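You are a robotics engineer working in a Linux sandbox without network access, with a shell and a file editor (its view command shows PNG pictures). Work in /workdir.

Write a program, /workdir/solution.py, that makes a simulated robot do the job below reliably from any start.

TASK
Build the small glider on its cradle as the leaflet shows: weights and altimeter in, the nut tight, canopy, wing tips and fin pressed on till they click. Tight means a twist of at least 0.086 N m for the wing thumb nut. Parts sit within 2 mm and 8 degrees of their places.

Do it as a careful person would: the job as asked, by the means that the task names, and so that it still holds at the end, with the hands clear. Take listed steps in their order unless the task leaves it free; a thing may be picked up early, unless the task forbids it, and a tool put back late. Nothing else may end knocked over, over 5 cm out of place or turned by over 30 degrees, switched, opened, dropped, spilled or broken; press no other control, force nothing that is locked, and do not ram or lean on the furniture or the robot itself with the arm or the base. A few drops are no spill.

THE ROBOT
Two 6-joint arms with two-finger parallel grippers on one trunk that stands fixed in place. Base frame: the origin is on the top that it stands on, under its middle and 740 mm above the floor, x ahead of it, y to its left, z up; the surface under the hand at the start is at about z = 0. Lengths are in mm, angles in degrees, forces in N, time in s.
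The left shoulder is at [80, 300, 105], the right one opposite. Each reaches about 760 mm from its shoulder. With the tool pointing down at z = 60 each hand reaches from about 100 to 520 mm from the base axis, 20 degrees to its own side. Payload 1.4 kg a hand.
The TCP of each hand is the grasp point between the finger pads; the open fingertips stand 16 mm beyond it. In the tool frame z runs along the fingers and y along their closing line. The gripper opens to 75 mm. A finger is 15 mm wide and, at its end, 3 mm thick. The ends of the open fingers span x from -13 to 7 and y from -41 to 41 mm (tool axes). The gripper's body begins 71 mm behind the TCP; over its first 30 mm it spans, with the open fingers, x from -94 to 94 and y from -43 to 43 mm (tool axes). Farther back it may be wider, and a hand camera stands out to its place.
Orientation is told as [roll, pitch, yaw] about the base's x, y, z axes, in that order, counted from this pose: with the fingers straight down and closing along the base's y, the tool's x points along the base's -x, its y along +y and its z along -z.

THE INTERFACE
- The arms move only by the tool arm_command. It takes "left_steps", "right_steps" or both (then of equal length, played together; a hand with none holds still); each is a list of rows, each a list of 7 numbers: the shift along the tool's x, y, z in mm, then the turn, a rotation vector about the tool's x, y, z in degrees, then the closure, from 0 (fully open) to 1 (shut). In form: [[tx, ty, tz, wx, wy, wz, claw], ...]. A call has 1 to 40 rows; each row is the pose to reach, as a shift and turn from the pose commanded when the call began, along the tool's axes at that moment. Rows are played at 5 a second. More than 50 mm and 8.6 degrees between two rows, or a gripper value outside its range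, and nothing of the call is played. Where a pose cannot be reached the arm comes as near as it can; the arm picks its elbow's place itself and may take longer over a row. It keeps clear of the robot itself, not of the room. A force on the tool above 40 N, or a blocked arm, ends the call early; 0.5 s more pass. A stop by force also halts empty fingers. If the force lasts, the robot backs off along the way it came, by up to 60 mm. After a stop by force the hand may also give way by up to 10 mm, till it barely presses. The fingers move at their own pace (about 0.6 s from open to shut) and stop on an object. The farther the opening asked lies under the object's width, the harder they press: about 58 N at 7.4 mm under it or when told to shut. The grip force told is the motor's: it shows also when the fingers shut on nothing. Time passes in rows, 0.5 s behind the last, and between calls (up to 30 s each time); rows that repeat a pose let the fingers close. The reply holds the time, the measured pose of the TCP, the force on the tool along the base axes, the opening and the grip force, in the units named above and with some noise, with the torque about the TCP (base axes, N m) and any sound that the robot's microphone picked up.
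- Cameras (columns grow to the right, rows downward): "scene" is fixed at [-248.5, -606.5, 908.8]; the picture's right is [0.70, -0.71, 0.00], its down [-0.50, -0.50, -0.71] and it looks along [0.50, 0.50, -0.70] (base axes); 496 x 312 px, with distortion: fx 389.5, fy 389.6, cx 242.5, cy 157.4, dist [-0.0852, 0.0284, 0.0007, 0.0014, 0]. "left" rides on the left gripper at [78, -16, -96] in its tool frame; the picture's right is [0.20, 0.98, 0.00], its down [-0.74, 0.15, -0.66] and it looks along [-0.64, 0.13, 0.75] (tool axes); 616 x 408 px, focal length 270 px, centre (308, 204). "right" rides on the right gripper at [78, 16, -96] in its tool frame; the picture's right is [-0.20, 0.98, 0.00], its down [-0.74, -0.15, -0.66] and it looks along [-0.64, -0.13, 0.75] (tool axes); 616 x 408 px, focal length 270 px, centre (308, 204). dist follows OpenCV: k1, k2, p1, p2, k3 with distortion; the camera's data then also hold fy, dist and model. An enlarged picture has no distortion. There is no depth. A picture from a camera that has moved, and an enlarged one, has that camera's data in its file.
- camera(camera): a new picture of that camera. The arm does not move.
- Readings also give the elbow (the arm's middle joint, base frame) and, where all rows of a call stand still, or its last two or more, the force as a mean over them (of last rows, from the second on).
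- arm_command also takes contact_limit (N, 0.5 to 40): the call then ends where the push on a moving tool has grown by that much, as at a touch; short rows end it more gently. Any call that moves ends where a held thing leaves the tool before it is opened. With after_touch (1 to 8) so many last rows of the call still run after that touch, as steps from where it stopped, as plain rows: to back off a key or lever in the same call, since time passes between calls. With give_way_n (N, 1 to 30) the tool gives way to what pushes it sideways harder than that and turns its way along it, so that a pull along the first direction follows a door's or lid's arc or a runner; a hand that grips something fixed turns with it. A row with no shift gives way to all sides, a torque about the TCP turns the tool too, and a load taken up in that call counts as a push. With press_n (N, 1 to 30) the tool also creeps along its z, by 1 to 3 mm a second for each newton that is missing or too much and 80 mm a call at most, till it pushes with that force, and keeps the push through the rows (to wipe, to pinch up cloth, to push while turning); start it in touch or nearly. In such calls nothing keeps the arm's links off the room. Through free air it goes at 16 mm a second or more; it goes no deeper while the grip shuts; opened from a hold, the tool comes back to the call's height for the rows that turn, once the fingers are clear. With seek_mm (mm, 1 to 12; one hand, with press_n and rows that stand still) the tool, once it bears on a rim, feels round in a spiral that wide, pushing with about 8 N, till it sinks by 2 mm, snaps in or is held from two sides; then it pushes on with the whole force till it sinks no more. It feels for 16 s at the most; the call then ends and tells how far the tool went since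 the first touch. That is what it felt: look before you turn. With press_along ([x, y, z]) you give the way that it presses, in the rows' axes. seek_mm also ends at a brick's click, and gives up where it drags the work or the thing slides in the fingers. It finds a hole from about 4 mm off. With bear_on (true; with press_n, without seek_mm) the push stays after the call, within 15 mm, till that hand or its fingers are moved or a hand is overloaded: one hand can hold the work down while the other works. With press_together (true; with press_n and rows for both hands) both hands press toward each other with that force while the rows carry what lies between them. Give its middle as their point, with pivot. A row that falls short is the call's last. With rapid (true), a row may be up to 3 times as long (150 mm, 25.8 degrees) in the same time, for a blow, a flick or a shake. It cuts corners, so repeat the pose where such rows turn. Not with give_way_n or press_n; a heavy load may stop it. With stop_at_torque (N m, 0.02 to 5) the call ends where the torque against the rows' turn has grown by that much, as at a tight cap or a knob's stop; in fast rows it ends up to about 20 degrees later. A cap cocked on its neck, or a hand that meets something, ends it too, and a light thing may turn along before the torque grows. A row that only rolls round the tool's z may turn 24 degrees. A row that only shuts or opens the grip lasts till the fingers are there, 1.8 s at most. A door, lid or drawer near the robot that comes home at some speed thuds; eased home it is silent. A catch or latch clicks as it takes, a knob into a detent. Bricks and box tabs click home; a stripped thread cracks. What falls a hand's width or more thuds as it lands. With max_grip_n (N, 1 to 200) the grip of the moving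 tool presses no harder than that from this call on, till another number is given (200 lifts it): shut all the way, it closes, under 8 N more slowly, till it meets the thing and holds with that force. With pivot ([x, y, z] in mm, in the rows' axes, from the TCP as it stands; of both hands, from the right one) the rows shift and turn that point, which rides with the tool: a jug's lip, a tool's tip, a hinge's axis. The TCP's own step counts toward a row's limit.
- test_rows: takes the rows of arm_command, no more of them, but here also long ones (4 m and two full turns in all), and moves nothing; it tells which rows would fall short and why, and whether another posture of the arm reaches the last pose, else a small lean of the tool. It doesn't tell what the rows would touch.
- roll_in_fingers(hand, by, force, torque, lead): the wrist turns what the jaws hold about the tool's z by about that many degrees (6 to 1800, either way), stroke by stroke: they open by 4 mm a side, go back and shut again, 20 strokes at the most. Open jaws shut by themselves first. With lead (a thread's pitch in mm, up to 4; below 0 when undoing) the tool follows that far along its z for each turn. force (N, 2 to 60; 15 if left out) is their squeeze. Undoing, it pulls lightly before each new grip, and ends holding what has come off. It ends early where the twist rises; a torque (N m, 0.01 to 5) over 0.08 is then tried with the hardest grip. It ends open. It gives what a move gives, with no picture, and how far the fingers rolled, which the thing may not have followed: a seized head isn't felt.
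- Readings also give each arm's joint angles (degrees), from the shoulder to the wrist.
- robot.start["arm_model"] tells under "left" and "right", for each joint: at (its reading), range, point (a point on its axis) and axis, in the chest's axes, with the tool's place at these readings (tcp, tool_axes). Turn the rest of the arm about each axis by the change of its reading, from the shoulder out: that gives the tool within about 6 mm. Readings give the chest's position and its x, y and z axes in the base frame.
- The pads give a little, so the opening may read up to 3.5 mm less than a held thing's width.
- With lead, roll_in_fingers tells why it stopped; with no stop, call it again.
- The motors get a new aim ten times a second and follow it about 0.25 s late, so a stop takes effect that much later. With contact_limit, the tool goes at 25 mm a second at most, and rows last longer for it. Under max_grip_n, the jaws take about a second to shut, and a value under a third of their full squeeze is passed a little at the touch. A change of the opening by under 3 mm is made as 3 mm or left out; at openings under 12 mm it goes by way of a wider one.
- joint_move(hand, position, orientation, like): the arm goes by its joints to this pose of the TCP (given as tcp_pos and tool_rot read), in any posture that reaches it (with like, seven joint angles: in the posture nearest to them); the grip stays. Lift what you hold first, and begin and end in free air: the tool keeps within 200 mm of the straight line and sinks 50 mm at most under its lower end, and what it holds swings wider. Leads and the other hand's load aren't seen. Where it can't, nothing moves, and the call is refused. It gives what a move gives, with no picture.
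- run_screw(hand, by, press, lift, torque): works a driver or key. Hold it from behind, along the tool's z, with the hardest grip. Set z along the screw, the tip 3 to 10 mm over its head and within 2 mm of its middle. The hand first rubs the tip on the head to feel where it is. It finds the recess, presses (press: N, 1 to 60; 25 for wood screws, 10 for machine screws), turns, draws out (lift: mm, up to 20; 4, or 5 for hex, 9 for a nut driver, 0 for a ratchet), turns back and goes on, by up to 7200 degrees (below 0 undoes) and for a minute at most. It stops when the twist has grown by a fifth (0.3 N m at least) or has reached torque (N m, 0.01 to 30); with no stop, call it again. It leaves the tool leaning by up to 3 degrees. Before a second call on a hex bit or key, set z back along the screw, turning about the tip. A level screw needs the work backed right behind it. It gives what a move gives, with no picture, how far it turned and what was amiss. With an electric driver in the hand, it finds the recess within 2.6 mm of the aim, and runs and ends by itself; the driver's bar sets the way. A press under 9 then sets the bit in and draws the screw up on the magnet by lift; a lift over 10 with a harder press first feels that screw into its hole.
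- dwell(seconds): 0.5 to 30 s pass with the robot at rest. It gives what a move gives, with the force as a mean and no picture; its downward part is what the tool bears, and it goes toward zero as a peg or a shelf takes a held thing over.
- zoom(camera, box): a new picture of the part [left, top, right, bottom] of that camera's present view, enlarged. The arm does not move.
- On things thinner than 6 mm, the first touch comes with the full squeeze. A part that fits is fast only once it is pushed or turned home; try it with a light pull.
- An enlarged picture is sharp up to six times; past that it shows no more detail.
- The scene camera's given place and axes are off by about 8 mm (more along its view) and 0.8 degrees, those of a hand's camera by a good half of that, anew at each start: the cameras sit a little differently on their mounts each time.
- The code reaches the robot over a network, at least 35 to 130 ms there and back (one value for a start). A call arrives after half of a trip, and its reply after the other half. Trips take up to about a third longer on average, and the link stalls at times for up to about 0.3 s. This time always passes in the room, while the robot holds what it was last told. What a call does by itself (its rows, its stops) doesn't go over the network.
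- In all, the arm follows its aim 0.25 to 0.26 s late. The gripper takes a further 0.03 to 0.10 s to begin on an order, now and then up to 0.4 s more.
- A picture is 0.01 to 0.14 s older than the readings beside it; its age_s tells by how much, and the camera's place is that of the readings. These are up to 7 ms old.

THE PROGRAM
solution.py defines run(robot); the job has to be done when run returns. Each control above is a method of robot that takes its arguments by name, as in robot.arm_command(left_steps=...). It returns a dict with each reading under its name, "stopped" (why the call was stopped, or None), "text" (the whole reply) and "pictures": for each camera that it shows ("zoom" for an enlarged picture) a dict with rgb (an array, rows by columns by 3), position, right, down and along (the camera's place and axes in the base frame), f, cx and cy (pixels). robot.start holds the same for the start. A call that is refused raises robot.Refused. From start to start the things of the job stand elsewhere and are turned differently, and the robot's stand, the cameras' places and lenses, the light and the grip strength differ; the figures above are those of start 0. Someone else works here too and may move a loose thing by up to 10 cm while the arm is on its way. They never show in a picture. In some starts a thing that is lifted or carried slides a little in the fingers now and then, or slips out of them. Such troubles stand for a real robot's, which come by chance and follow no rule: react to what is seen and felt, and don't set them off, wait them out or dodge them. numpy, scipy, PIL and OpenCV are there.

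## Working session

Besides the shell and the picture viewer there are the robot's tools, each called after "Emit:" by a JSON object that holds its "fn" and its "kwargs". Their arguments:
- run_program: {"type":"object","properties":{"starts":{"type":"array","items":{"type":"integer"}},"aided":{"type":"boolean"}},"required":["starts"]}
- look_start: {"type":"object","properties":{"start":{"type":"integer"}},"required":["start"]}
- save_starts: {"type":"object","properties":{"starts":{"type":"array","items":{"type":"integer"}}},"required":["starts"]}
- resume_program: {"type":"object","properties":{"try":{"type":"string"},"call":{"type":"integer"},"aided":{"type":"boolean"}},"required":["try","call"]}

Start 0 reads:
clock: 0.0
left_tcp_pos: [397.0, 295.7, 112.7]
left_tool_rot: [-0.4, 1.0, 0.2]
left_force: [-0.1, 0.0, -0.1]
left_moment: [0.02, 0.0, -0.01]
left_finger_gap: 75.0
left_finger_force: 0.1
left_joint angles: [0.5, 25.3, 0.0, 76.6, 79.1, 89.6, 0.7]
left_elbow: [193.2, 299.2, 344.1]
right_tcp_pos: [398.3, -295.0, 119.0]
right_tool_rot: [0.5, 1.5, -0.1]
right_force: [-0.2, 0.4, -1.1]
right_moment: [-0.03, 0.0, 0.0]
right_finger_gap: 75.0
right_finger_force: 0.1
right_joint angles: [0.5, 26.3, 0.0, 73.7, 81.5, 89.5, 0.6]
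right_elbow: [196.9, -299.0, 341.9]
chest position: [-0.0, 0.0, 105.1]
chest axes: [[1.0, 0.0, 0.0], [0.0, 1.0, 0.0], [0.0, 0.0, 1.0]]
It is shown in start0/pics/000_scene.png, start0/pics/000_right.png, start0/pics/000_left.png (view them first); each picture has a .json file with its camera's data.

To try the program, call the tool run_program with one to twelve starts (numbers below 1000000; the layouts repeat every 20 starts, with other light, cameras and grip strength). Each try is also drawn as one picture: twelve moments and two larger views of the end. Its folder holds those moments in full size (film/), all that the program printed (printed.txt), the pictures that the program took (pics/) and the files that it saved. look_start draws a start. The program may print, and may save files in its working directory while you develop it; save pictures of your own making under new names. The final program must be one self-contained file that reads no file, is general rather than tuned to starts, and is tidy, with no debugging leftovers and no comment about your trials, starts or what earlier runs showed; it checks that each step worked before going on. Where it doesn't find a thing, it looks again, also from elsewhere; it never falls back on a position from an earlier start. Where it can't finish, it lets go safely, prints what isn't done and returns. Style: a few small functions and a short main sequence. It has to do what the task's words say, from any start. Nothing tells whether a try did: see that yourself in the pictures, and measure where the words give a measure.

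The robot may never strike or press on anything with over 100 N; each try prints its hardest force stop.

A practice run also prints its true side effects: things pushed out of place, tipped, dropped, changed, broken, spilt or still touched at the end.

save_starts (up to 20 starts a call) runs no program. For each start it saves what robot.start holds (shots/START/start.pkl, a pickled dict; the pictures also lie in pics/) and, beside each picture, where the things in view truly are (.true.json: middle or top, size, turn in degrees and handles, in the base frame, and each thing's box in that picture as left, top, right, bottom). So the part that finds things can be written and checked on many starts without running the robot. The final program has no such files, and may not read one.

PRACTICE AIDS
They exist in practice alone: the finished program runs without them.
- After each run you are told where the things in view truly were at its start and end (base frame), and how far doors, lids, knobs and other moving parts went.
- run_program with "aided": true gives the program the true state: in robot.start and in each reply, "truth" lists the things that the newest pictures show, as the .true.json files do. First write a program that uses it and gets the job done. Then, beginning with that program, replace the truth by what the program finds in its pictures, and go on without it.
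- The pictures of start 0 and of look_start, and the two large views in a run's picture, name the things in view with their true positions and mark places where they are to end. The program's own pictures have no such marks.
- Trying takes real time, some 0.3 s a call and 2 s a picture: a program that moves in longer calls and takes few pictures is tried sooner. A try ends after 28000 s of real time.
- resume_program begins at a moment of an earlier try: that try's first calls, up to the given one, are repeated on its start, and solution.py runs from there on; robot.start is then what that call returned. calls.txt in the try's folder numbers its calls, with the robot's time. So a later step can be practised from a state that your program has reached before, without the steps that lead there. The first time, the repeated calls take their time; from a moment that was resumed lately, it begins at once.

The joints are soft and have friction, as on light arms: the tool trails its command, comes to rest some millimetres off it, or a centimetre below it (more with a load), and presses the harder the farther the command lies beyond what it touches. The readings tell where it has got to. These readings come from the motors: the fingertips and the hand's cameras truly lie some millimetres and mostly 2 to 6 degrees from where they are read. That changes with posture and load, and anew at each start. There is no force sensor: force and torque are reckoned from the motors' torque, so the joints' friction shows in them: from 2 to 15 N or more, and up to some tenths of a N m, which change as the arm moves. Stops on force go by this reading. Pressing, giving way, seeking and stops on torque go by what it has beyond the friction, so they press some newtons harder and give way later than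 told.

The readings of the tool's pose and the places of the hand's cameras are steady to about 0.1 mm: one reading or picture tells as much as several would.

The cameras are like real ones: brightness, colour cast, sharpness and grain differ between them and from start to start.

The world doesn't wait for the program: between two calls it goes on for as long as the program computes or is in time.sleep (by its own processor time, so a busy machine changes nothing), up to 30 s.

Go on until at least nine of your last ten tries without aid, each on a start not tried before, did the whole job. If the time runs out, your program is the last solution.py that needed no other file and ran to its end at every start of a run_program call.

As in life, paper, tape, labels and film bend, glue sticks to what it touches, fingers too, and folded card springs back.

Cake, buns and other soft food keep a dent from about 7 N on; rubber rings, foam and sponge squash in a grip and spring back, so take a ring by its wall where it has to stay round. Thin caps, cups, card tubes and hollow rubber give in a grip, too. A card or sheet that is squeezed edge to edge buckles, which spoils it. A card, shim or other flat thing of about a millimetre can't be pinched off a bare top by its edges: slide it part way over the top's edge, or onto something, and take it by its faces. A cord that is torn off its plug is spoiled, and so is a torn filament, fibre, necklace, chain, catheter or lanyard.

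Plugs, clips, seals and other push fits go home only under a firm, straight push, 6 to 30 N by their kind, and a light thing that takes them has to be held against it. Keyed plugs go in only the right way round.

```bash
cd /workdir; ls -laR . | head -50; cat start0/pics/*.json; nproc; free -g; python3 -c "import cv2, numpy, scipy; print(cv2.__version__, numpy.__version__, scipy.__version__)"
```

```text
.:
total 16
drwxr-xr-x  4 agent agent 4096 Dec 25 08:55 .
drwxr-xr-x 22 root  root  4096 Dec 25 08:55 ..
drwxr-xr-x  2 agent agent 4096 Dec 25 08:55 pics
drwxr-xr-x  3 agent agent 4096 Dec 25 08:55 start0

./pics:
total 8
drwxr-xr-x 2 agent agent 4096 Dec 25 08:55 .
drwxr-xr-x 4 agent agent 4096 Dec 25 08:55 ..

./start0:
total 12
drwxr-xr-x 3 agent agent 4096 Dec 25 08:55 .
drwxr-xr-x 4 agent agent 4096 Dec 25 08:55 ..
drwxr-xr-x 2 agent agent 4096 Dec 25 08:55 pics

./start0/pics:
total 864
drwxr-xr-x 2 agent agent   4096 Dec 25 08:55 .
drwxr-xr-x 3 agent agent   4096 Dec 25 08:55 ..
-rw-r--r-- 1 agent agent    195 Jan  1  1970 000_left.json
-rw-r--r-- 1 agent agent 306572 Jan  1  1970 000_left.png
-rw-r--r-- 1 agent agent    197 Jan  1  1970 000_right.json
-rw-r--r-- 1 agent agent 295421 Jan  1  1970 000_right.png
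-rw-r--r-- 1 agent agent    272 Jan  1  1970 000_scene.json
-rw-r--r-- 1 agent agent 257507 Jan  1  1970 000_scene.png
{"position": [320.7, 279.7, 210.8], "right": [-0.2064, 0.9784, -0.0039], "down": [0.749, 0.1605, 0.6429], "along": [0.6296, 0.1297, -0.7659], "f": 270.0, "cx": 308.0, "cy": 204.0, "age_s": 0.025}{"position": [323.4, -279.6, 216.9], "right": [0.2044, 0.9789, 0.0034], "down": [0.7548, -0.1598, 0.6362], "along": [0.6233, -0.1274, -0.7715], "f": 270.0, "cx": 308.0, "cy": 204.0, "age_s": 0.038}{"position": [-248.5, -606.5, 908.8], "right": [0.7038, -0.7104, 0.0], "down": [-0.4999, -0.4953, -0.7105], "along": [0.5047, 0.5, -0.7037], "f": 389.5, "cx": 242.5, "cy": 157.4, "fy": 389.6, "dist": [-0.0852, 0.0284, 0.0007, 0.0014, 0], "model": "radial", "age_s": 0.026}2
               total        used        free      shared  buff/cache   available
Mem:               3           0           3           0           0           3
Swap:              0           0           0
4.12.0 2.3.5 1.16.1
```

View /workdir/start0/pics/000_scene.png

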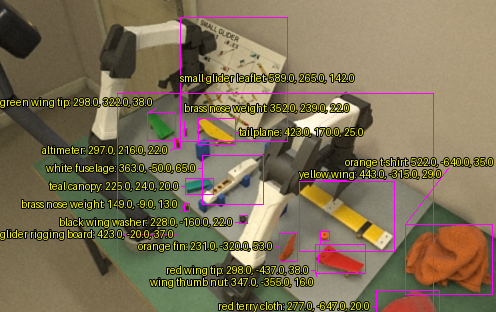

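View /workdir/start0/pics/000_right.png

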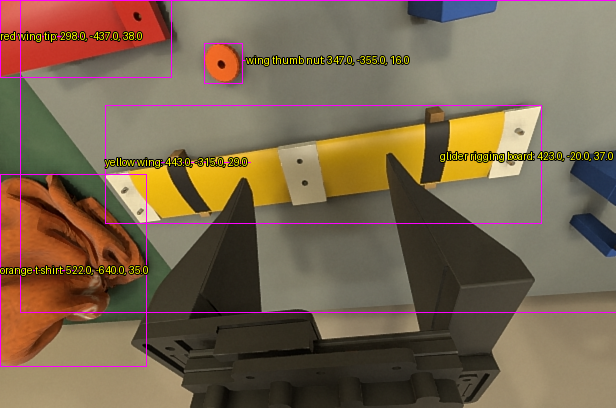

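View /workdir/start0/pics/000_left.png

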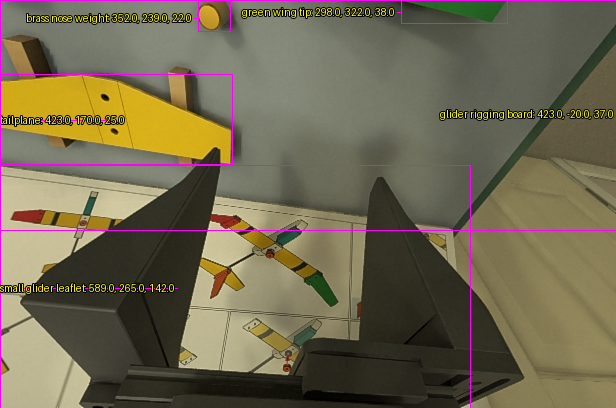

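Emit:
{"fn": "save_starts", "kwargs": {"starts": [0,1,2,3,4,5,6,7,8,9,10,11,12,13,14,15,16,17,18,19]}}

```text
shots/0: start.pkl, pics/000_scene.true.json, pics/000_right.true.json, pics/000_left.true.json
shots/1: start.pkl, pics/000_scene.true.json, pics/000_right.true.json, pics/000_left.true.json
shots/2: start.pkl, pics/000_scene.true.json, pics/000_right.true.json, pics/000_left.true.json
shots/3: start.pkl, pics/000_scene.true.json, pics/000_right.true.json, pics/000_left.true.json
shots/4: start.pkl, pics/000_scene.true.json, pics/000_right.true.json, pics/000_left.true.json
shots/5: start.pkl, pics/000_scene.true.json, pics/000_right.true.json, pics/000_left.true.json
shots/6: start.pkl, pics/000_scene.true.json, pics/000_right.true.json, pics/000_left.true.json
shots/7: start.pkl, pics/000_scene.true.json, pics/000_right.true.json, pics/000_left.true.json
shots/8: start.pkl, pics/000_scene.true.json, pics/000_right.true.json, pics/000_left.true.json
shots/9: start.pkl, pics/000_scene.true.json, pics/000_right.true.json, pics/000_left.true.json
shots/10: start.pkl, pics/000_scene.true.json, pics/000_right.true.json, pics/000_left.true.json
shots/11: start.pkl, pics/000_scene.true.json, pics/000_right.true.json, pics/000_left.true.json
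shots/12: start.pkl, pics/000_scene.true.json, pics/000_right.true.json, pics/000_left.true.json
shots/13: start.pkl, pics/000_scene.true.json, pics/000_right.true.json, pics/000_left.true.json
shots/14: start.pkl, pics/000_scene.true.json, pics/000_right.true.json, pics/000_left.true.json
shots/15: start.pkl, pics/000_scene.true.json, pics/000_right.true.json, pics/000_left.true.json
shots/16: start.pkl, pics/000_scene.true.json, pics/000_right.true.json, pics/000_left.true.json
shots/17: start.pkl, pics/000_scene.true.json, pics/000_right.true.json, pics/000_left.true.json
shots/18: start.pkl, pics/000_scene.true.json, pics/000_right.true.json, pics/000_left.true.json
shots/19: start.pkl, pics/000_scene.true.json, pics/000_right.true.json, pics/000_left.true.json
```

Emit:
{"fn": "look_start", "kwargs": {"start": 1}}

```text
clock: 0.0
left_tcp_pos: [396.4, 295.6, 108.9]
left_tool_rot: [-0.4, 1.0, 0.2]
left_force: [0.4, 0.4, 0.1]
left_moment: [-0.01, 0.0, -0.01]
left_finger_gap: 74.9
left_finger_force: 0.1
left_joint angles: [0.4, 25.2, 0.0, 77.6, 78.2, 89.5, 0.6]
left_elbow: [192.0, 299.1, 343.9]
right_tcp_pos: [398.4, -295.0, 118.7]
right_tool_rot: [0.5, 1.5, -0.3]
right_force: [0.1, 0.3, -0.3]
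right_moment: [-0.04, 0.01, -0.03]
right_finger_gap: 74.9
right_finger_force: 0.0
right_joint angles: [0.5, 26.3, 0.0, 73.8, 81.3, 89.5, 0.8]
right_elbow: [196.9, -298.9, 342.0]
chest position: [0.1, -0.1, 104.8]
chest axes: [[1.0, 0.0, 0.0], [0.0, 1.0, 0.0], [0.0, 0.0, 1.0]]
pictures: runs/002_start1/pics/000_scene.png, runs/002_start1/pics/000_right.png, runs/002_start1/pics/000_left.png
```

```bash
cd /workdir; ls -R shots/0 runs; cat shots/0/pics/000_scene.true.json; echo; python3 -c "
import pickle
s=pickle.load(open('shots/0/start.pkl','rb'))
for k,v in s.items():
    if k=='pictures':
        for c,p in v.items(): print(c,{a:(b.shape if hasattr(b,'shape') else b) for a,b in p.items()})
    else: print(k,repr(v))
"
```

```text
runs:
002_start1

runs/002_start1:
pics

runs/002_start1/pics:
000_left.json
000_left.png
000_right.json
000_right.png
000_scene.json
000_scene.png

shots/0:
pics
start.pkl

shots/0/pics:
000_left.json
000_left.png
000_left.true.json
000_right.json
000_right.png
000_right.true.json
000_scene.json
000_scene.png
000_scene.true.json
{"time_s": 0.0, "things": [{"name": "brass nose weight", "centre": [149.0, -9.0, 13.0], "size": [12.0, 12.0, 26.0], "yaw": 120.0, "tilt": 0, "foot_top_z": [0.0, 26.0], "box": [184, 203, 189, 211]}, {"name": "brass nose weight", "centre": [352.0, 239.0, 22.0], "size": [12.0, 12.0, 26.0], "yaw": 31.0, "tilt": 0, "foot_top_z": [9.0, 35.0], "box": [184, 128, 187, 136]}, {"name": "altimeter", "centre": [297.0, 216.0, 22.0], "size": [12.0, 22.0, 26.0], "yaw": 158.0, "tilt": 0, "foot_top_z": [9.0, 35.0], "box": [174, 138, 180, 148]}, {"name": "yellow wing", "centre": [443.0, -315.0, 29.0], "size": [360.0, 58.0, 11.0], "yaw": -90.0, "tilt": 0, "foot_top_z": [23.0, 34.0], "box": [299, 181, 394, 251]}, {"name": "black wing washer",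 "centre": [228.0, -160.0, 22.0], "size": [22.0, 22.0, 5.0], "yaw": -90.0, "tilt": 0, "foot_top_z": [19.0, 24.0], "box": [239, 215, 247, 223]}, {"name": "tailplane", "centre": [423.0, 170.0, 25.0], "size": [160.0, 48.0, 3.0], "yaw": -90.0, "tilt": 0, "foot_top_z": [23.0, 26.0], "box": [198, 118, 235, 144]}, {"name": "teal canopy", "centre": [225.0, 24.0, 20.0], "size": [28.0, 81.0, 22.0], "yaw": 65.0, "tilt": 0, "foot_top_z": [9.0, 31.0], "box": [185, 178, 213, 194]}, {"name": "wing thumb nut", "centre": [347.0, -355.0, 16.0], "size": [24.0, 24.0, 13.0], "yaw": 64.0, "tilt": 0, "foot_top_z": [9.0, 22.0], "box": [320, 231, 329, 240]}, {"name": "green wing tip", "centre": [298.0, 322.0, 38.0], "size": [106.0, 56.0, 38.0], "yaw": -90.0, "tilt": 0, "foot_top_z": [19.0, 57.0], "box": [147, 112, 175, 140]}, {"name": "red wing tip", "centre": [298.0, -437.0, 38.0], "size": [106.0, 56.0, 38.0], "yaw": -90.0, "tilt": 0, "foot_top_z": [19.0, 57.0], "box": [315, 244, 365, 273]}, {"name": "orange fin", "centre": [231.0, -320.0, 53.0], "size": [13.0, 53.0, 68.0], "yaw": -90.0, "tilt": 0, "foot_top_z": [19.0, 87.0], "box": [279, 233, 297, 261]}, {"name": "small glider leaflet", "centre": [589.0, 265.0, 142.0], "size": [420.0, 193.0, 265.0], "yaw": -90.0, "tilt": 0, "foot_top_z": [9.0, 274.0], "box": [180, 17, 287, 141]}, {"name": "white fuselage", "centre": [363.0, -50.0, 65.0], "size": [28.0, 360.0, 61.0], "yaw": -90.0, "tilt": 0, "foot_top_z": [34.0, 95.0], "box": [202, 155, 263, 204]}, {"name": "glider rigging board", "centre": [423.0, -20.0, 37.0], "size": [1000.0, 530.0, 74.0], "yaw": -90.0, "tilt": 0, "foot_top_z": [0.0, 74.0], "box": [117, 93, 433, 321]}, {"name": "orange t-shirt", "centre": [522.0, -640.0, 35.0], "corners": [[413.0, -572.0, 4.0], [494.0, -740.0, 6.0], [624.0,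 -703.0, 7.0], [560.0, -555.0, 10.0]], "top_z": 128.0, "own_corners": [[441.0, -635.0, 2.0], [517.0, -617.0, 1.0], [538.0, -738.0, 1.0], [461.0, -567.0, 3.0]], "lies_open": 0.17, "neck": [614.0, -693.0, 2.0], "box": [405, 224, 492, 294]}, {"name": "red terry cloth", "centre": [277.0, -647.0, 20.0], "corners": [[157.0, -660.0, 8.0], [335.0, -699.0, 3.0], [381.0, -622.0, 3.0], [195.0, -580.0, 3.0]], "top_z": 60.0, "own_corners": [[267.0, -621.0, 3.0], [381.0, -622.0, 3.0], [390.0, -650.0, 3.0], [195.0, -580.0, 3.0]], "lies_open": 0.26, "box": [376, 290, 439, 321]}]}
stopped None
text 'clock: 0.0\nleft_tcp_pos: [397.0, 295.7, 112.7]\nleft_tool_rot: [-0.4, 1.0, 0.2]\nleft_force: [-0.1, 0.0, -0.1]\nleft_moment: [0.02, 0.0, -0.01]\nleft_finger_gap: 75.0\nleft_finger_force: 0.1\nleft_joint angles: [0.5, 25.3, 0.0, 76.6, 79.1, 89.6, 0.7]\nleft_elbow: [193.2, 299.2, 344.1]\nright_tcp_pos: [398.3, -295.0, 119.0]\nright_tool_rot: [0.5, 1.5, -0.1]\nright_force: [-0.2, 0.4, -1.1]\nright_moment: [-0.03, 0.0, 0.0]\nright_finger_gap: 75.0\nright_finger_force: 0.1\nright_joint angles: [0.5, 26.3, 0.0, 73.7, 81.5, 89.5, 0.6]\nright_elbow: [196.9, -299.0, 341.9]\nchest position: [-0.0, 0.0, 105.1]\nchest axes: [[1.0, 0.0, 0.0], [0.0, 1.0, 0.0], [0.0, 0.0, 1.0]]'
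clock 0.0
left_tcp_pos [397.0, 295.7, 112.7]
left_tool_rot [-0.4, 1.0, 0.2]
left_force [-0.1, 0.0, -0.1]
left_moment [0.02, 0.0, -0.01]
left_finger_gap 75.0
left_finger_force 0.1
left_joint angles [0.5, 25.3, 0.0, 76.6, 79.1, 89.6, 0.7]
left_elbow [193.2, 299.2, 344.1]
right_tcp_pos [398.3, -295.0, 119.0]
right_tool_rot [0.5, 1.5, -0.1]
right_force [-0.2, 0.4, -1.1]
right_moment [-0.03, 0.0, 0.0]
right_finger_gap 75.0
right_finger_force 0.1
right_joint angles [0.5, 26.3, 0.0, 73.7, 81.5, 89.5, 0.6]
right_elbow [196.9, -299.0, 341.9]
chest position [-0.0, 0.0, 105.1]
chest axes [[1.0, 0.0, 0.0], [0.0, 1.0, 0.0], [0.0, 0.0, 1.0]]
scene {'position': (3,), 'right': (3,), 'down': (3,), 'along': (3,), 'f': 389.5, 'cx': 242.5, 'cy': 157.4, 'fy': 389.6, 'dist': (5,), 'model': 'radial', 'age_s': 0.026, 'rgb': (312, 496, 3)}
right {'position': (3,), 'right': (3,), 'down': (3,), 'along': (3,), 'f': 270.0, 'cx': 308.0, 'cy': 204.0, 'age_s': 0.038, 'rgb': (408, 616, 3)}
left {'position': (3,), 'right': (3,), 'down': (3,), 'along': (3,), 'f': 270.0, 'cx': 308.0, 'cy': 204.0, 'age_s': 0.025, 'rgb': (408, 616, 3)}
arm_model {'left': {'at': [0.45, 25.31, 0.0, 76.55, 79.14, 89.58, 0.67], 'range': [[-148.0, 173.0], [-88.0, 118.0], [0.0, 0.0], [2.0, 175.0], [-88.0, 88.0], [2.0, 178.0], [-118.0, 118.0]], 'point': [[60.0, 300.0, -40.9], [80.0, 299.8, 0.0], [80.0, 299.8, 0.0], [192.9, 298.9, 238.7], [445.0, 296.9, 247.0], [483.2, 296.6, 172.4], [443.1, 296.7, 137.8]], 'axis': [[0.0, 0.0, -1.0], [0.0079, 1.0, 0.0], [0.0, 0.0, 0.0], [0.0079, 1.0, 0.0], [0.0079, 1.0, 0.0], [0.9998, -0.0079, -0.0175], [0.0175, 0.0071, 0.9998]], 'slides': [False, False, False, False, False, False, False], 'tcp': [396.8, 295.6, 7.6], 'tool_axes': [[-0.9998, -0.0037, 0.0176], [-0.0038, 1.0, -0.007], [-0.0175, -0.0071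, -0.9998]]}, 'right': {'at': [0.52, 26.29, 0.0, 73.72, 81.47, 89.47, 0.59], 'range': [[-148.0, 173.0], [-88.0, 118.0], [0.0, 0.0], [2.0, 175.0], [-88.0, 88.0], [2.0, 178.0], [-118.0, 118.0]], 'point': [[60.0, -300.0, -40.9], [80.0, -299.8, 0.0], [80.0, -299.8, 0.0], [196.9, -298.7, 236.7], [448.6, -296.5, 253.2], [486.2, -296.1, 178.2], [445.8, -296.2, 143.9]], 'axis': [[0.0, 0.0, 1.0], [-0.009, 1.0, 0.0], [0.0, 0.0, 0.0], [-0.009, 1.0, 0.0], [-0.009, 1.0, 0.0], [-0.9996, -0.009, 0.026], [-0.0261, 0.009, -0.9996]], 'slides': [False, False, False, False, False, False, False], 'tcp': [398.4, -294.9, 14.1], 'tool_axes': [[-0.9997, 0.0012, 0.0261], [0.0014, 1.0, 0.009], [-0.0261, 0.009, -0.9996]]}}
```

View /workdir/runs/002_start1/pics/000_scene.png

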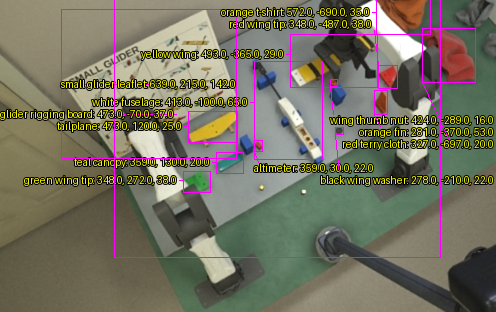

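```bash
cd /workdir; cat > tab.py <<'E'
import json,pickle,numpy as np
from PIL import Image
T={}
for s in range(20):
    th={}
    for c in ['scene','left','right']:
        d=json.load(open(f'shots/{s}/pics/000_{c}.true.json'))
        for t in d['things']:
            th[(t['name'],tuple(t['centre']))]=t
    T[s]=list(th.values())
    st=pickle.load(open(f'shots/{s}/start.pkl','rb'))
    p=st['pictures']['scene']
    print(s,p['position'],p['along'],p['f'],p['rgb'].shape,p.get('dist'),st['pictures']['left']['f'],st['pictures']['right']['f'],st['pictures']['left']['rgb'].shape, st['chest position'])
names=sorted({t['name'] for s in T for t in T[s]})
for n in names:
    print(n)
    for s in T:
        b=[t for t in T[s] if 'board' in t['name']][0]
        l=[t for t in T[s] if t['name']==n]
        if l: print('  ',s,[(t['centre'],[t['centre'][0]-b['centre'][0],t['centre'][1]-b['centre'][1]],t.get('yaw'),t.get('size') if s==0 else '',t.get('tilt')) for t in l])
W=Image.new('RGB',(496*4,312*5))
for s in range(20):
    im=Image.open(f'shots/{s}/pics/000_scene.png').convert('RGB')
    W.paste(im,((s%4)*496,(s//4)*312))
W.save('pics/all_scene.png')
E
python3 tab.py
```

```text
0 [-248.5 -606.5  908.8] [ 0.5047  0.5    -0.7037] 389.5 (312, 496, 3) [-0.0852  0.0284  0.0007  0.0014  0.    ] 270.0 270.0 (408, 616, 3) [-0.0, 0.0, 105.1]
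1 [  45.2  249.2 1141.9] [ 0.2581 -0.148  -0.9547] 389.5 (312, 496, 3) [-0.0852  0.0284  0.0007  0.0014  0.    ] 270.0 270.0 (408, 616, 3) [0.1, -0.1, 104.8]
2 [  -8.8  198.5 1140.5] [ 0.251  -0.1099 -0.9617] 389.5 (312, 496, 3) [-0.0852  0.0284  0.0007  0.0014  0.    ] 270.0 270.0 (408, 616, 3) [-0.0, 0.1, 104.9]
3 [ -19.1  255.4 1161.6] [ 0.2159 -0.1253 -0.9684] 328.5 (312, 496, 3) [-0.0852  0.0284  0.0007  0.0014  0.    ] 270.0 270.0 (408, 616, 3) [-0.2, -0.1, 105.0]
4 [  17.9  112.8 1156.7] [ 0.2975 -0.0526 -0.9533] 389.5 (312, 496, 3) [-0.0852  0.0284  0.0007  0.0014  0.    ] 270.0 270.0 (408, 616, 3) [-0.2, 0.2, 105.0]
5 [  -6.8  280.9 1115.5] [ 0.3052 -0.1127 -0.9456] 389.5 (312, 496, 3) [-0.0852  0.0284  0.0007  0.0014  0.    ] 270.0 270.0 (408, 616, 3) [0.1, 0.1, 104.9]
6 [ -39.6  128.5 1160.4] [ 2.097e-01  1.000e-04 -9.778e-01] 361.5 (312, 496, 3) [-0.0852  0.0284  0.0007  0.0014  0.    ] 270.0 270.0 (408, 616, 3) [-0.2, 0.1, 105.0]
7 [   4.6  236.  1155.3] [ 0.2291 -0.1111 -0.9671] 389.5 (312, 496, 3) [-0.0852  0.0284  0.0007  0.0014  0.    ] 270.0 270.0 (408, 616, 3) [0.1, 0.1, 104.9]
8 [ -40.1   77.1 1169.3] [ 0.2581  0.0094 -0.9661] 365.9 (312, 496, 3) [-0.0852  0.0284  0.0007  0.0014  0.    ] 270.0 270.0 (408, 616, 3) [0.0, 0.0, 104.9]
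9 [-131.6   27.1 1494.9] [ 0.2593 -0.0303 -0.9653] 389.5 (312, 496, 3) [-0.0852  0.0284  0.0007  0.0014  0.    ] 270.0 270.0 (408, 616, 3) [-0.1, 0.0, 105.0]
10 [-396.2  953.9  744.2] [ 0.5281 -0.7381 -0.4198] 389.5 (312, 496, 3) [-0.0852  0.0284  0.0007  0.0014  0.    ] 270.0 270.0 (408, 616, 3) [-0.2, -0.2, 105.2]
11 [  26.3  206.3 1158.3] [ 0.2188 -0.1027 -0.9704] 389.5 (312, 496, 3) [-0.0852  0.0284  0.0007  0.0014  0.    ] 270.0 270.0 (408, 616, 3) [0.1, 0.1, 104.9]
12 [ -67.1   43.4 1511.6] [ 0.2259 -0.0289 -0.9737] 389.5 (312, 496, 3) [-0.0852  0.0284  0.0007  0.0014  0.    ] 270.0 270.0 (408, 616, 3) [0.1, -0.1, 105.1]
13 [ -243.4 -1319.6   575.3] [ 0.3735  0.8684 -0.3261] 389.5 (312, 496, 3) [-0.0852  0.0284  0.0007  0.0014  0.    ] 270.0 270.0 (408, 616, 3) [-0.1, -0.0, 105.0]
14 [-181.4  411.4  950.1] [ 0.4911 -0.337  -0.8033] 389.5 (312, 496, 3) [-0.0852  0.0284  0.0007  0.0014  0.    ] 270.0 270.0 (408, 616, 3) [-0.2, 0.1, 104.9]
15 [-605.6 1014.5 1198.2] [ 0.5654 -0.5792 -0.5872] 389.5 (312, 496, 3) [-0.0852  0.0284  0.0007  0.0014  0.    ] 270.0 270.0 (408, 616, 3) [-0.0, 0.1, 105.1]
16 [ -90.3  923.4 1063.8] [ 0.244  -0.6844 -0.6871] 389.5 (312, 496, 3) [-0.0852  0.0284  0.0007  0.0014  0.    ] 270.0 270.0 (408, 616, 3) [-0.0, -0.0, 105.0]
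17 [ -64.4 -215.3 1127.1] [ 0.4206  0.2426 -0.8742] 389.5 (312, 496, 3) [-0.0852  0.0284  0.0007  0.0014  0.    ] 270.0 270.0 (408, 616, 3) [0.1, 0.0, 105.1]
18 [-541.9 -722.6  472.4] [ 0.7598  0.5895 -0.2742] 389.5 (312, 496, 3) [-0.0852  0.0284  0.0007  0.0014  0.    ] 270.0 270.0 (408, 616, 3) [-0.1, 0.1, 105.0]
19 [-357.8 -700.3  826.5] [ 0.5323  0.5873 -0.6096] 389.5 (312, 496, 3) [-0.0852  0.0284  0.0007  0.0014  0.    ] 270.0 270.0 (408, 616, 3) [-0.2, 0.1, 105.1]
altimeter
   0 [([297.0, 216.0, 22.0], [-126.0, 236.0], 158.0, [12.0, 22.0, 26.0], 0)]
   1 [([359.0, 30.0, 22.0], [-114.0, 100.0], -78.0, '', 0)]
   2 [([412.0, 45.0, 22.0], [-61.0, 115.0], 135.0, '', 0)]
   3 [([284.0, 134.0, 22.0], [-189.0, 204.0], -151.0, '', 0)]
   4 [([418.0, 124.0, 22.0], [-55.0, 194.0], 101.0, '', 0)]
   5 [([396.0, 64.0, 22.0], [-77.0, 34.0], 160.0, '', 0)]
   6 [([317.0, 83.0, 22.0], [-106.0, 103.0], 116.0, '', 0)]
   7 [([322.0, 161.0, 22.0], [-101.0, 181.0], -23.0, '', 0)]
   8 [([385.0, 96.0, 22.0], [-88.0, 66.0], 96.0, '', 0)]
   9 [([378.0, -48.0, 22.0], [-95.0, 22.0], -110.0, '', 0)]
   10 [([410.0, 77.0, 22.0], [-63.0, 197.0], -55.0, '', 0)]
   11 [([327.0, 41.0, 22.0], [-146.0, 111.0], 85.0, '', 0)]
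   12 [([416.0, 175.0, 22.0], [-57.0, 245.0], -109.0, '', 0)]
   14 [([335.0, 27.0, 22.0], [-88.0, 97.0], 82.0, '', 0)]
   15 [([384.0, 100.0, 22.0], [-89.0, 220.0], -34.0, '', 0)]
   16 [([316.0, 123.0, 22.0], [-107.0, 193.0], -106.0, '', 0)]
   17 [([390.0, 96.0, 22.0], [-83.0, 66.0], 92.0, '', 0)]
   18 [([262.0, 80.0, 22.0], [-161.0, 100.0], -147.0, '', 0)]
   19 [([289.0, 131.0, 22.0], [-134.0, 151.0], 12.0, '', 0)]
black wing washer
   0 [([228.0, -160.0, 22.0], [-195.0, -140.0], -90.0, [22.0, 22.0, 5.0], 0)]
   1 [([278.0, -210.0, 22.0], [-195.0, -140.0], -90.0, '', 0)]
   2 [([278.0, -210.0, 22.0], [-195.0, -140.0], -90.0, '', 0)]
   3 [([278.0, -210.0, 22.0], [-195.0, -140.0], -90.0, '', 0)]
   4 [([278.0, -210.0, 22.0], [-195.0, -140.0], -90.0, '', 0)]
   5 [([278.0, -110.0, 22.0], [-195.0, -140.0], -90.0, '', 0)]
   6 [([228.0, -160.0, 22.0], [-195.0, -140.0], -90.0, '', 0)]
   7 [([228.0, -160.0, 22.0], [-195.0, -140.0], -90.0, '', 0)]
   8 [([278.0, -110.0, 22.0], [-195.0, -140.0], -90.0, '', 0)]
   9 [([278.0, -210.0, 22.0], [-195.0, -140.0], -90.0, '', 0)]
   11 [([278.0, -210.0, 22.0], [-195.0, -140.0], -90.0, '', 0)]
   12 [([278.0, -210.0, 22.0], [-195.0, -140.0], -90.0, '', 0)]
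   13 [([228.0, -210.0, 22.0], [-195.0, -140.0], -90.0, '', 0)]
   14 [([228.0, -210.0, 22.0], [-195.0, -140.0], -90.0, '', 0)]
   17 [([278.0, -110.0, 22.0], [-195.0, -140.0], -90.0, '', 0)]
brass nose weight
   0 [([149.0, -9.0, 13.0], [-274.0, 11.0], 120.0, [12.0, 12.0, 26.0], 0), ([352.0, 239.0, 22.0], [-71.0, 259.0], 31.0, [12.0, 12.0, 26.0], 0)]
   2 [([134.0, -76.0, 13.0], [-339.0, -6.0], 80.0, '', 0), ([189.0, 35.0, 6.0], [-284.0, 105.0], 90.0, '', 90)]
   5 [([240.0, 124.0, 22.0], [-233.0, 94.0], 147.0, '', 0)]
   6 [([143.0, 218.0, 6.0], [-280.0, 238.0], -90.0, '', 90)]
   10 [([150.0, -105.0, 13.0], [-323.0, 15.0], -72.0, '', 0), ([213.0, -53.0, 22.0], [-260.0, 67.0], -14.0, '', 0)]
   14 [([138.0, 64.0, 6.0], [-285.0, 134.0], -90.0, '', 90), ([204.0, -63.0, 22.0], [-219.0, 7.0], 105.0, '', 0)]
   16 [([88.0, -30.0, 13.0], [-335.0, 40.0], -80.0, '', 0), ([162.0, 85.0, 22.0], [-261.0, 155.0], -157.0, '', 0)]
   17 [([222.0, 218.0, 22.0], [-251.0, 188.0], 75.0, '', 0), ([285.0, 312.0, 22.0], [-188.0, 282.0], -66.0, '', 0)]
   18 [([95.0, 8.0, 13.0], [-328.0, 28.0], 24.0, '', 0)]
   19 [([159.0, 202.0, 22.0], [-264.0, 222.0], -103.0, '', 0)]
glider rigging board
   0 [([423.0, -20.0, 37.0], [0.0, 0.0], -90.0, [1000.0, 530.0, 74.0], 0)]
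   1 [([473.0, -70.0, 37.0], [0.0, 0.0], -90.0, '', 0)]
   2 [([473.0, -70.0, 37.0], [0.0, 0.0], -90.0, '', 0)]
   3 [([473.0, -70.0, 37.0], [0.0, 0.0], -90.0, '', 0)]
   4 [([473.0, -70.0, 37.0], [0.0, 0.0], -90.0, '', 0)]
   5 [([473.0, 30.0, 37.0], [0.0, 0.0], -90.0, '', 0)]
   6 [([423.0, -20.0, 37.0], [0.0, 0.0], -90.0, '', 0)]
   7 [([423.0, -20.0, 37.0], [0.0, 0.0], -90.0, '', 0)]
   8 [([473.0, 30.0, 37.0], [0.0, 0.0], -90.0, '', 0)]
   9 [([473.0, -70.0, 37.0], [0.0, 0.0], -90.0, '', 0)]
   10 [([473.0, -120.0, 37.0], [0.0, 0.0], -90.0, '', 0)]
   11 [([473.0, -70.0, 37.0], [0.0, 0.0], -90.0, '', 0)]
   12 [([473.0, -70.0, 37.0], [0.0, 0.0], -90.0, '', 0)]
   13 [([423.0, -70.0, 37.0], [0.0, 0.0], -90.0, '', 0)]
   14 [([423.0, -70.0, 37.0], [0.0, 0.0], -90.0, '', 0)]
   15 [([473.0, -120.0, 37.0], [0.0, 0.0], -90.0, '', 0)]
   16 [([423.0, -70.0, 37.0], [0.0, 0.0], -90.0, '', 0)]
   17 [([473.0, 30.0, 37.0], [0.0, 0.0], -90.0, '', 0)]
   18 [([423.0, -20.0, 37.0], [0.0, 0.0], -90.0, '', 0)]
   19 [([423.0, -20.0, 37.0], [0.0, 0.0], -90.0, '', 0)]
green wing tip
   0 [([298.0, 322.0, 38.0], [-125.0, 342.0], -90.0, [106.0, 56.0, 38.0], 0)]
   1 [([348.0, 272.0, 38.0], [-125.0, 342.0], -90.0, '', 0)]
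   2 [([348.0, 272.0, 38.0], [-125.0, 342.0], -90.0, '', 0)]
   3 [([348.0, 272.0, 38.0], [-125.0, 342.0], -90.0, '', 0)]
   4 [([348.0, 272.0, 38.0], [-125.0, 342.0], -90.0, '', 0)]
   5 [([348.0, 372.0, 38.0], [-125.0, 342.0], -90.0, '', 0)]
   6 [([298.0, 322.0, 38.0], [-125.0, 342.0], -90.0, '', 0)]
   7 [([298.0, 322.0, 38.0], [-125.0, 342.0], -90.0, '', 0)]
   8 [([348.0, 372.0, 38.0], [-125.0, 342.0], -90.0, '', 0)]
   9 [([348.0, 272.0, 38.0], [-125.0, 342.0], -90.0, '', 0)]
   10 [([348.0, 222.0, 38.0], [-125.0, 342.0], -90.0, '', 0)]
   11 [([348.0, 272.0, 38.0], [-125.0, 342.0], -90.0, '', 0)]
   12 [([348.0, 272.0, 38.0], [-125.0, 342.0], -90.0, '', 0)]
   13 [([298.0, 272.0, 38.0], [-125.0, 342.0], -90.0, '', 0)]
   14 [([298.0, 272.0, 38.0], [-125.0, 342.0], -90.0, '', 0)]
   15 [([348.0, 222.0, 38.0], [-125.0, 342.0], -90.0, '', 0)]
   16 [([298.0, 272.0, 38.0], [-125.0, 342.0], -90.0, '', 0)]
   17 [([348.0, 372.0, 38.0], [-125.0, 342.0], -90.0, '', 0)]
   18 [([298.0, 322.0, 38.0], [-125.0, 342.0], -90.0, '', 0)]
   19 [([298.0, 322.0, 38.0], [-125.0, 342.0], -90.0, '', 0)]
grey sock
   10 [([261.0, -920.0, 29.0], [-212.0, -800.0], None, '', None)]
   15 [([261.0, -920.0, 29.0], [-212.0, -800.0], None, '', None)]
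orange fin
   0 [([231.0, -320.0, 53.0], [-192.0, -300.0], -90.0, [13.0, 53.0, 68.0], 0)]
   1 [([281.0, -370.0, 53.0], [-192.0, -300.0], -90.0, '', 0)]
   2 [([281.0, -370.0, 53.0], [-192.0, -300.0], -90.0, '', 0)]
   3 [([281.0, -370.0, 53.0], [-192.0, -300.0], -90.0, '', 0)]
   4 [([281.0, -370.0, 53.0], [-192.0, -300.0], -90.0, '', 0)]
   5 [([281.0, -270.0, 53.0], [-192.0, -300.0], -90.0, '', 0)]
   6 [([231.0, -320.0, 53.0], [-192.0, -300.0], -90.0, '', 0)]
   7 [([231.0, -320.0, 53.0], [-192.0, -300.0], -90.0, '', 0)]
   8 [([281.0, -270.0, 53.0], [-192.0, -300.0], -90.0, '', 0)]
   10 [([281.0, -420.0, 53.0], [-192.0, -300.0], -90.0, '', 0)]
   11 [([281.0, -370.0, 53.0], [-192.0, -300.0], -90.0, '', 0)]
   13 [([231.0, -370.0, 53.0], [-192.0, -300.0], -90.0, '', 0)]
   14 [([231.0, -370.0, 53.0], [-192.0, -300.0], -90.0, '', 0)]
   15 [([281.0, -420.0, 53.0], [-192.0, -300.0], -90.0, '', 0)]
   16 [([231.0, -370.0, 53.0], [-192.0, -300.0], -90.0, '', 0)]
   17 [([281.0, -270.0, 53.0], [-192.0, -300.0], -90.0, '', 0)]
   18 [([231.0, -320.0, 53.0], [-192.0, -300.0], -90.0, '', 0)]
   19 [([231.0, -320.0, 53.0], [-192.0, -300.0], -90.0, '', 0)]
orange t-shirt
   0 [([522.0, -640.0, 35.0], [99.0, -620.0], None, None, None)]
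   1 [([572.0, -690.0, 35.0], [99.0, -620.0], None, '', None)]
   2 [([572.0, -690.0, 35.0], [99.0, -620.0], None, '', None)]
   3 [([572.0, -690.0, 35.0], [99.0, -620.0], None, '', None)]
   4 [([572.0, -690.0, 35.0], [99.0, -620.0], None, '', None)]
   5 [([572.0, -590.0, 35.0], [99.0, -620.0], None, '', None)]
   6 [([522.0, -640.0, 35.0], [99.0, -620.0], None, '', None)]
   7 [([522.0, -640.0, 35.0], [99.0, -620.0], None, '', None)]
   8 [([572.0, -590.0, 35.0], [99.0, -620.0], None, '', None)]
   9 [([572.0, -690.0, 35.0], [99.0, -620.0], None, '', None)]
   10 [([572.0, -740.0, 35.0], [99.0, -620.0], None, '', None)]
   11 [([572.0, -690.0, 35.0], [99.0, -620.0], None, '', None)]
   12 [([572.0, -690.0, 35.0], [99.0, -620.0], None, '', None)]
   13 [([522.0, -690.0, 35.0], [99.0, -620.0], None, '', None)]
   14 [([522.0, -690.0, 35.0], [99.0, -620.0], None, '', None)]
   15 [([572.0, -740.0, 35.0], [99.0, -620.0], None, '', None)]
   16 [([522.0, -690.0, 35.0], [99.0, -620.0], None, '', None)]
   17 [([572.0, -590.0, 35.0], [99.0, -620.0], None, '', None)]
   18 [([522.0, -640.0, 35.0], [99.0, -620.0], None, '', None)]
   19 [([522.0, -640.0, 35.0], [99.0, -620.0], None, '', None)]
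red terry cloth
   0 [([277.0, -647.0, 20.0], [-146.0, -627.0], None, None, None)]
   1 [([327.0, -697.0, 20.0], [-146.0, -627.0], None, '', None)]
   2 [([327.0, -697.0, 20.0], [-146.0, -627.0], None, '', None)]
   3 [([327.0, -697.0, 20.0], [-146.0, -627.0], None, '', None)]
   4 [([327.0, -697.0, 20.0], [-146.0, -627.0], None, '', None)]
   5 [([327.0, -597.0, 20.0], [-146.0, -627.0], None, '', None)]
   6 [([277.0, -647.0, 20.0], [-146.0, -627.0], None, '', None)]
   7 [([277.0, -647.0, 20.0], [-146.0, -627.0], None, '', None)]
   8 [([327.0, -597.0, 20.0], [-146.0, -627.0], None, '', None)]
   9 [([327.0, -697.0, 20.0], [-146.0, -627.0], None, '', None)]
   10 [([327.0, -747.0, 20.0], [-146.0, -627.0], None, '', None)]
   11 [([327.0, -697.0, 20.0], [-146.0, -627.0], None, '', None)]
   12 [([327.0, -697.0, 20.0], [-146.0, -627.0], None, '', None)]
   13 [([277.0, -697.0, 20.0], [-146.0, -627.0], None, '', None)]
   14 [([277.0, -697.0, 20.0], [-146.0, -627.0], None, '', None)]
   15 [([327.0, -747.0, 20.0], [-146.0, -627.0], None, '', None)]
   16 [([277.0, -697.0, 20.0], [-146.0, -627.0], None, '', None)]
   17 [([327.0, -597.0, 20.0], [-146.0, -627.0], None, '', None)]
   18 [([277.0, -647.0, 20.0], [-146.0, -627.0], None, '', None)]
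   19 [([277.0, -647.0, 20.0], [-146.0, -627.0], None, '', None)]
red wing tip
   0 [([298.0, -437.0, 38.0], [-125.0, -417.0], -90.0, [106.0, 56.0, 38.0], 0)]
   1 [([348.0, -487.0, 38.0], [-125.0, -417.0], -90.0, '', 0)]
   2 [([348.0, -487.0, 38.0], [-125.0, -417.0], -90.0, '', 0)]
   3 [([348.0, -487.0, 38.0], [-125.0, -417.0], -90.0, '', 0)]
   4 [([348.0, -487.0, 38.0], [-125.0, -417.0], -90.0, '', 0)]
   5 [([348.0, -387.0, 38.0], [-125.0, -417.0], -90.0, '', 0)]
   6 [([298.0, -437.0, 38.0], [-125.0, -417.0], -90.0, '', 0)]
   7 [([298.0, -437.0, 38.0], [-125.0, -417.0], -90.0, '', 0)]
   8 [([348.0, -387.0, 38.0], [-125.0, -417.0], -90.0, '', 0)]
   9 [([348.0, -487.0, 38.0], [-125.0, -417.0], -90.0, '', 0)]
   10 [([348.0, -537.0, 38.0], [-125.0, -417.0], -90.0, '', 0)]
   11 [([348.0, -487.0, 38.0], [-125.0, -417.0], -90.0, '', 0)]
   12 [([348.0, -487.0, 38.0], [-125.0, -417.0], -90.0, '', 0)]
   13 [([298.0, -487.0, 38.0], [-125.0, -417.0], -90.0, '', 0)]
   14 [([298.0, -487.0, 38.0], [-125.0, -417.0], -90.0, '', 0)]
   15 [([348.0, -537.0, 38.0], [-125.0, -417.0], -90.0, '', 0)]
   16 [([298.0, -487.0, 38.0], [-125.0, -417.0], -90.0, '', 0)]
   17 [([348.0, -387.0, 38.0], [-125.0, -417.0], -90.0, '', 0)]
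   18 [([298.0, -437.0, 38.0], [-125.0, -417.0], -90.0, '', 0)]
   19 [([298.0, -437.0, 38.0], [-125.0, -417.0], -90.0, '', 0)]
small glider leaflet
   0 [([589.0, 265.0, 142.0], [166.0, 285.0], -90.0, [420.0, 193.0, 265.0], 0)]
   1 [([639.0, 215.0, 142.0], [166.0, 285.0], -90.0, '', 0)]
   2 [([639.0, 215.0, 142.0], [166.0, 285.0], -90.0, '', 0)]
   3 [([639.0, 215.0, 142.0], [166.0, 285.0], -90.0, '', 0)]
   4 [([639.0, 215.0, 142.0], [166.0, 285.0], -90.0, '', 0)]
   5 [([639.0, 315.0, 142.0], [166.0, 285.0], -90.0, '', 0)]
   6 [([589.0, 265.0, 142.0], [166.0, 285.0], -90.0, '', 0)]
   7 [([589.0, 265.0, 142.0], [166.0, 285.0], -90.0, '', 0)]
   8 [([639.0, 315.0, 142.0], [166.0, 285.0], -90.0, '', 0)]
   9 [([639.0, 215.0, 142.0], [166.0, 285.0], -90.0, '', 0)]
   10 [([639.0, 165.0, 142.0], [166.0, 285.0], -90.0, '', 0)]
   11 [([639.0, 215.0, 142.0], [166.0, 285.0], -90.0, '', 0)]
   12 [([639.0, 215.0, 142.0], [166.0, 285.0], -90.0, '', 0)]
   13 [([589.0, 215.0, 142.0], [166.0, 285.0], -90.0, '', 0)]
   14 [([589.0, 215.0, 142.0], [166.0, 285.0], -90.0, '', 0)]
   15 [([639.0, 165.0, 142.0], [166.0, 285.0], -90.0, '', 0)]
   16 [([589.0, 215.0, 142.0], [166.0, 285.0], -90.0, '', 0)]
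   17 [([639.0, 315.0, 142.0], [166.0, 285.0], -90.0, '', 0)]
   18 [([589.0, 265.0, 142.0], [166.0, 285.0], -90.0, '', 0)]
   19 [([589.0, 265.0, 142.0], [166.0, 285.0], -90.0, '', 0)]
tailplane
   0 [([423.0, 170.0, 25.0], [0.0, 190.0], -90.0, [160.0, 48.0, 3.0], 0)]
   1 [([473.0, 120.0, 25.0], [0.0, 190.0], -90.0, '', 0)]
   2 [([473.0, 120.0, 25.0], [0.0, 190.0], -90.0, '', 0)]
   3 [([473.0, 120.0, 25.0], [0.0, 190.0], -90.0, '', 0)]
   4 [([473.0, 120.0, 25.0], [0.0, 190.0], -90.0, '', 0)]
   5 [([473.0, 220.0, 25.0], [0.0, 190.0], -90.0, '', 0)]
   6 [([423.0, 170.0, 25.0], [0.0, 190.0], -90.0, '', 0)]
   7 [([423.0, 170.0, 25.0], [0.0, 190.0], -90.0, '', 0)]
   8 [([473.0, 220.0, 25.0], [0.0, 190.0], -90.0, '', 0)]
   9 [([473.0, 120.0, 25.0], [0.0, 190.0], -90.0, '', 0)]
   10 [([473.0, 70.0, 25.0], [0.0, 190.0], -90.0, '', 0)]
   11 [([473.0, 120.0, 25.0], [0.0, 190.0], -90.0, '', 0)]
   12 [([473.0, 120.0, 25.0], [0.0, 190.0], -90.0, '', 0)]
   13 [([423.0, 120.0, 25.0], [0.0, 190.0], -90.0, '', 0)]
   14 [([423.0, 120.0, 25.0], [0.0, 190.0], -90.0, '', 0)]
   15 [([473.0, 70.0, 25.0], [0.0, 190.0], -90.0, '', 0)]
   16 [([423.0, 120.0, 25.0], [0.0, 190.0], -90.0, '', 0)]
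   17 [([473.0, 220.0, 25.0], [0.0, 190.0], -90.0, '', 0)]
   18 [([423.0, 170.0, 25.0], [0.0, 190.0], -90.0, '', 0)]
   19 [([423.0, 170.0, 25.0], [0.0, 190.0], -90.0, '', 0)]
teal canopy
   0 [([225.0, 24.0, 20.0], [-198.0, 44.0], 65.0, [28.0, 81.0, 22.0], 0)]
   1 [([359.0, 130.0, 20.0], [-114.0, 200.0], 0.0, '', 0)]
   2 [([379.0, 121.0, 20.0], [-94.0, 191.0], -50.0, '', 0)]
   3 [([372.0, 123.0, 20.0], [-101.0, 193.0], -166.0, '', 0)]
   4 [([327.0, 138.0, 20.0], [-146.0, 208.0], -12.0, '', 0)]
   5 [([273.0, 189.0, 20.0], [-200.0, 159.0], 98.0, '', 0)]
   6 [([278.0, 188.0, 20.0], [-145.0, 208.0], 78.0, '', 0)]
   7 [([270.0, 161.0, 20.0], [-153.0, 181.0], 159.0, '', 0)]
   8 [([333.0, 218.0, 20.0], [-140.0, 188.0], 175.0, '', 0)]
   9 [([315.0, 60.0, 20.0], [-158.0, 130.0], 135.0, '', 0)]
   10 [([280.0, 64.0, 20.0], [-193.0, 184.0], 165.0, '', 0)]
   11 [([297.0, 172.0, 20.0], [-176.0, 242.0], 74.0, '', 0)]
   12 [([344.0, 146.0, 20.0], [-129.0, 216.0], -41.0, '', 0)]
   13 [([220.0, 176.0, 20.0], [-203.0, 246.0], -15.0, '', 0)]
   14 [([217.0, 113.0, 20.0], [-206.0, 183.0], -107.0, '', 0)]
   15 [([436.0, -65.0, 20.0], [-37.0, 55.0], -54.0, '', 0)]
   16 [([258.0, -5.0, 20.0], [-165.0, 65.0], 47.0, '', 0)]
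   17 [([328.0, 180.0, 20.0], [-145.0, 150.0], -9.0, '', 0)]
   18 [([346.0, 204.0, 20.0], [-77.0, 224.0], -172.0, '', 0)]
   19 [([311.0, 40.0, 20.0], [-112.0, 60.0], -3.0, '', 0)]
white fuselage
   0 [([363.0, -50.0, 65.0], [-60.0, -30.0], -90.0, [28.0, 360.0, 61.0], 0)]
   1 [([413.0, -100.0, 65.0], [-60.0, -30.0], -90.0, '', 0)]
   2 [([413.0, -100.0, 65.0], [-60.0, -30.0], -90.0, '', 0)]
   3 [([413.0, -100.0, 65.0], [-60.0, -30.0], -90.0, '', 0)]
   4 [([413.0, -100.0, 65.0], [-60.0, -30.0], -90.0, '', 0)]
   5 [([413.0, 0.0, 65.0], [-60.0, -30.0], -90.0, '', 0)]
   6 [([363.0, -50.0, 65.0], [-60.0, -30.0], -90.0, '', 0)]
   7 [([363.0, -50.0, 65.0], [-60.0, -30.0], -90.0, '', 0)]
   8 [([413.0, 0.0, 65.0], [-60.0, -30.0], -90.0, '', 0)]
   9 [([413.0, -100.0, 65.0], [-60.0, -30.0], -90.0, '', 0)]
   10 [([413.0, -150.0, 65.0], [-60.0, -30.0], -90.0, '', 0)]
   11 [([413.0, -100.0, 65.0], [-60.0, -30.0], -90.0, '', 0)]
   12 [([413.0, -100.0, 65.0], [-60.0, -30.0], -90.0, '', 0)]
   13 [([363.0, -100.0, 65.0], [-60.0, -30.0], -90.0, '', 0)]
   14 [([363.0, -100.0, 65.0], [-60.0, -30.0], -90.0, '', 0)]
   15 [([413.0, -150.0, 65.0], [-60.0, -30.0], -90.0, '', 0)]
   16 [([363.0, -100.0, 65.0], [-60.0, -30.0], -90.0, '', 0)]
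   17 [([413.0, 0.0, 65.0], [-60.0, -30.0], -90.0, '', 0)]
   18 [([363.0, -50.0, 65.0], [-60.0, -30.0], -90.0, '', 0)]
   19 [([363.0, -50.0, 65.0], [-60.0, -30.0], -90.0, '', 0)]
wing thumb nut
   0 [([347.0, -355.0, 16.0], [-76.0, -335.0], 64.0, [24.0, 24.0, 13.0], 0)]
   1 [([424.0, -289.0, 16.0], [-49.0, -219.0], 114.0, '', 0)]
   2 [([561.0, -372.0, 16.0], [88.0, -302.0], -152.0, '', 0)]
   3 [([424.0, -64.0, 16.0], [-49.0, 6.0], -101.0, '', 0)]
   4 [([581.0, -235.0, 16.0], [108.0, -165.0], -4.0, '', 0)]
   5 [([543.0, 43.0, 16.0], [70.0, 13.0], 171.0, '', 0)]
   6 [([380.0, -332.0, 16.0], [-43.0, -312.0], 148.0, '', 0)]
   7 [([172.0, -90.0, 16.0], [-251.0, -70.0], -125.0, '', 0)]
   8 [([407.0, -153.0, 16.0], [-66.0, -183.0], -60.0, '', 0)]
   9 [([432.0, -184.0, 16.0], [-41.0, -114.0], 93.0, '', 0)]
   11 [([225.0, -209.0, 16.0], [-248.0, -139.0], 132.0, '', 0)]
   12 [([428.0, -289.0, 16.0], [-45.0, -219.0], -161.0, '', 0)]
   13 [([320.0, -182.0, 16.0], [-103.0, -112.0], 7.0, '', 0)]
   14 [([527.0, -368.0, 16.0], [104.0, -298.0], 126.0, '', 0)]
   16 [([520.0, -166.0, 16.0], [97.0, -96.0], -49.0, '', 0)]
   17 [([381.0, -77.0, 16.0], [-92.0, -107.0], 149.0, '', 0)]
   18 [([166.0, -76.0, 16.0], [-257.0, -56.0], -131.0, '', 0)]
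   19 [([359.0, -468.0, 16.0], [-64.0, -448.0], 85.0, '', 0)]
yellow polishing cloth
   10 [([83.0, -899.0, 24.0], [-390.0, -779.0], None, '', None)]
   15 [([83.0, -899.0, 24.0], [-390.0, -779.0], None, '', None)]
yellow wing
   0 [([443.0, -315.0, 29.0], [20.0, -295.0], -90.0, [360.0, 58.0, 11.0], 0)]
   1 [([493.0, -365.0, 29.0], [20.0, -295.0], -90.0, '', 0)]
   2 [([493.0, -365.0, 29.0], [20.0, -295.0], -90.0, '', 0)]
   3 [([493.0, -365.0, 29.0], [20.0, -295.0], -90.0, '', 0)]
   4 [([493.0, -365.0, 29.0], [20.0, -295.0], -90.0, '', 0)]
   5 [([493.0, -265.0, 29.0], [20.0, -295.0], -90.0, '', 0)]
   6 [([443.0, -315.0, 29.0], [20.0, -295.0], -90.0, '', 0)]
   7 [([443.0, -315.0, 29.0], [20.0, -295.0], -90.0, '', 0)]
   8 [([493.0, -265.0, 29.0], [20.0, -295.0], -90.0, '', 0)]
   9 [([493.0, -365.0, 29.0], [20.0, -295.0], -90.0, '', 0)]
   10 [([493.0, -415.0, 29.0], [20.0, -295.0], -90.0, '', 0)]
   11 [([493.0, -365.0, 29.0], [20.0, -295.0], -90.0, '', 0)]
   12 [([493.0, -365.0, 29.0], [20.0, -295.0], -90.0, '', 0)]
   13 [([443.0, -365.0, 29.0], [20.0, -295.0], -90.0, '', 0)]
   14 [([443.0, -365.0, 29.0], [20.0, -295.0], -90.0, '', 0)]
   15 [([493.0, -415.0, 29.0], [20.0, -295.0], -90.0, '', 0)]
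   16 [([443.0, -365.0, 29.0], [20.0, -295.0], -90.0, '', 0)]
   17 [([493.0, -265.0, 29.0], [20.0, -295.0], -90.0, '', 0)]
   18 [([443.0, -315.0, 29.0], [20.0, -295.0], -90.0, '', 0)]
   19 [([443.0, -315.0, 29.0], [20.0, -295.0], -90.0, '', 0)]
```

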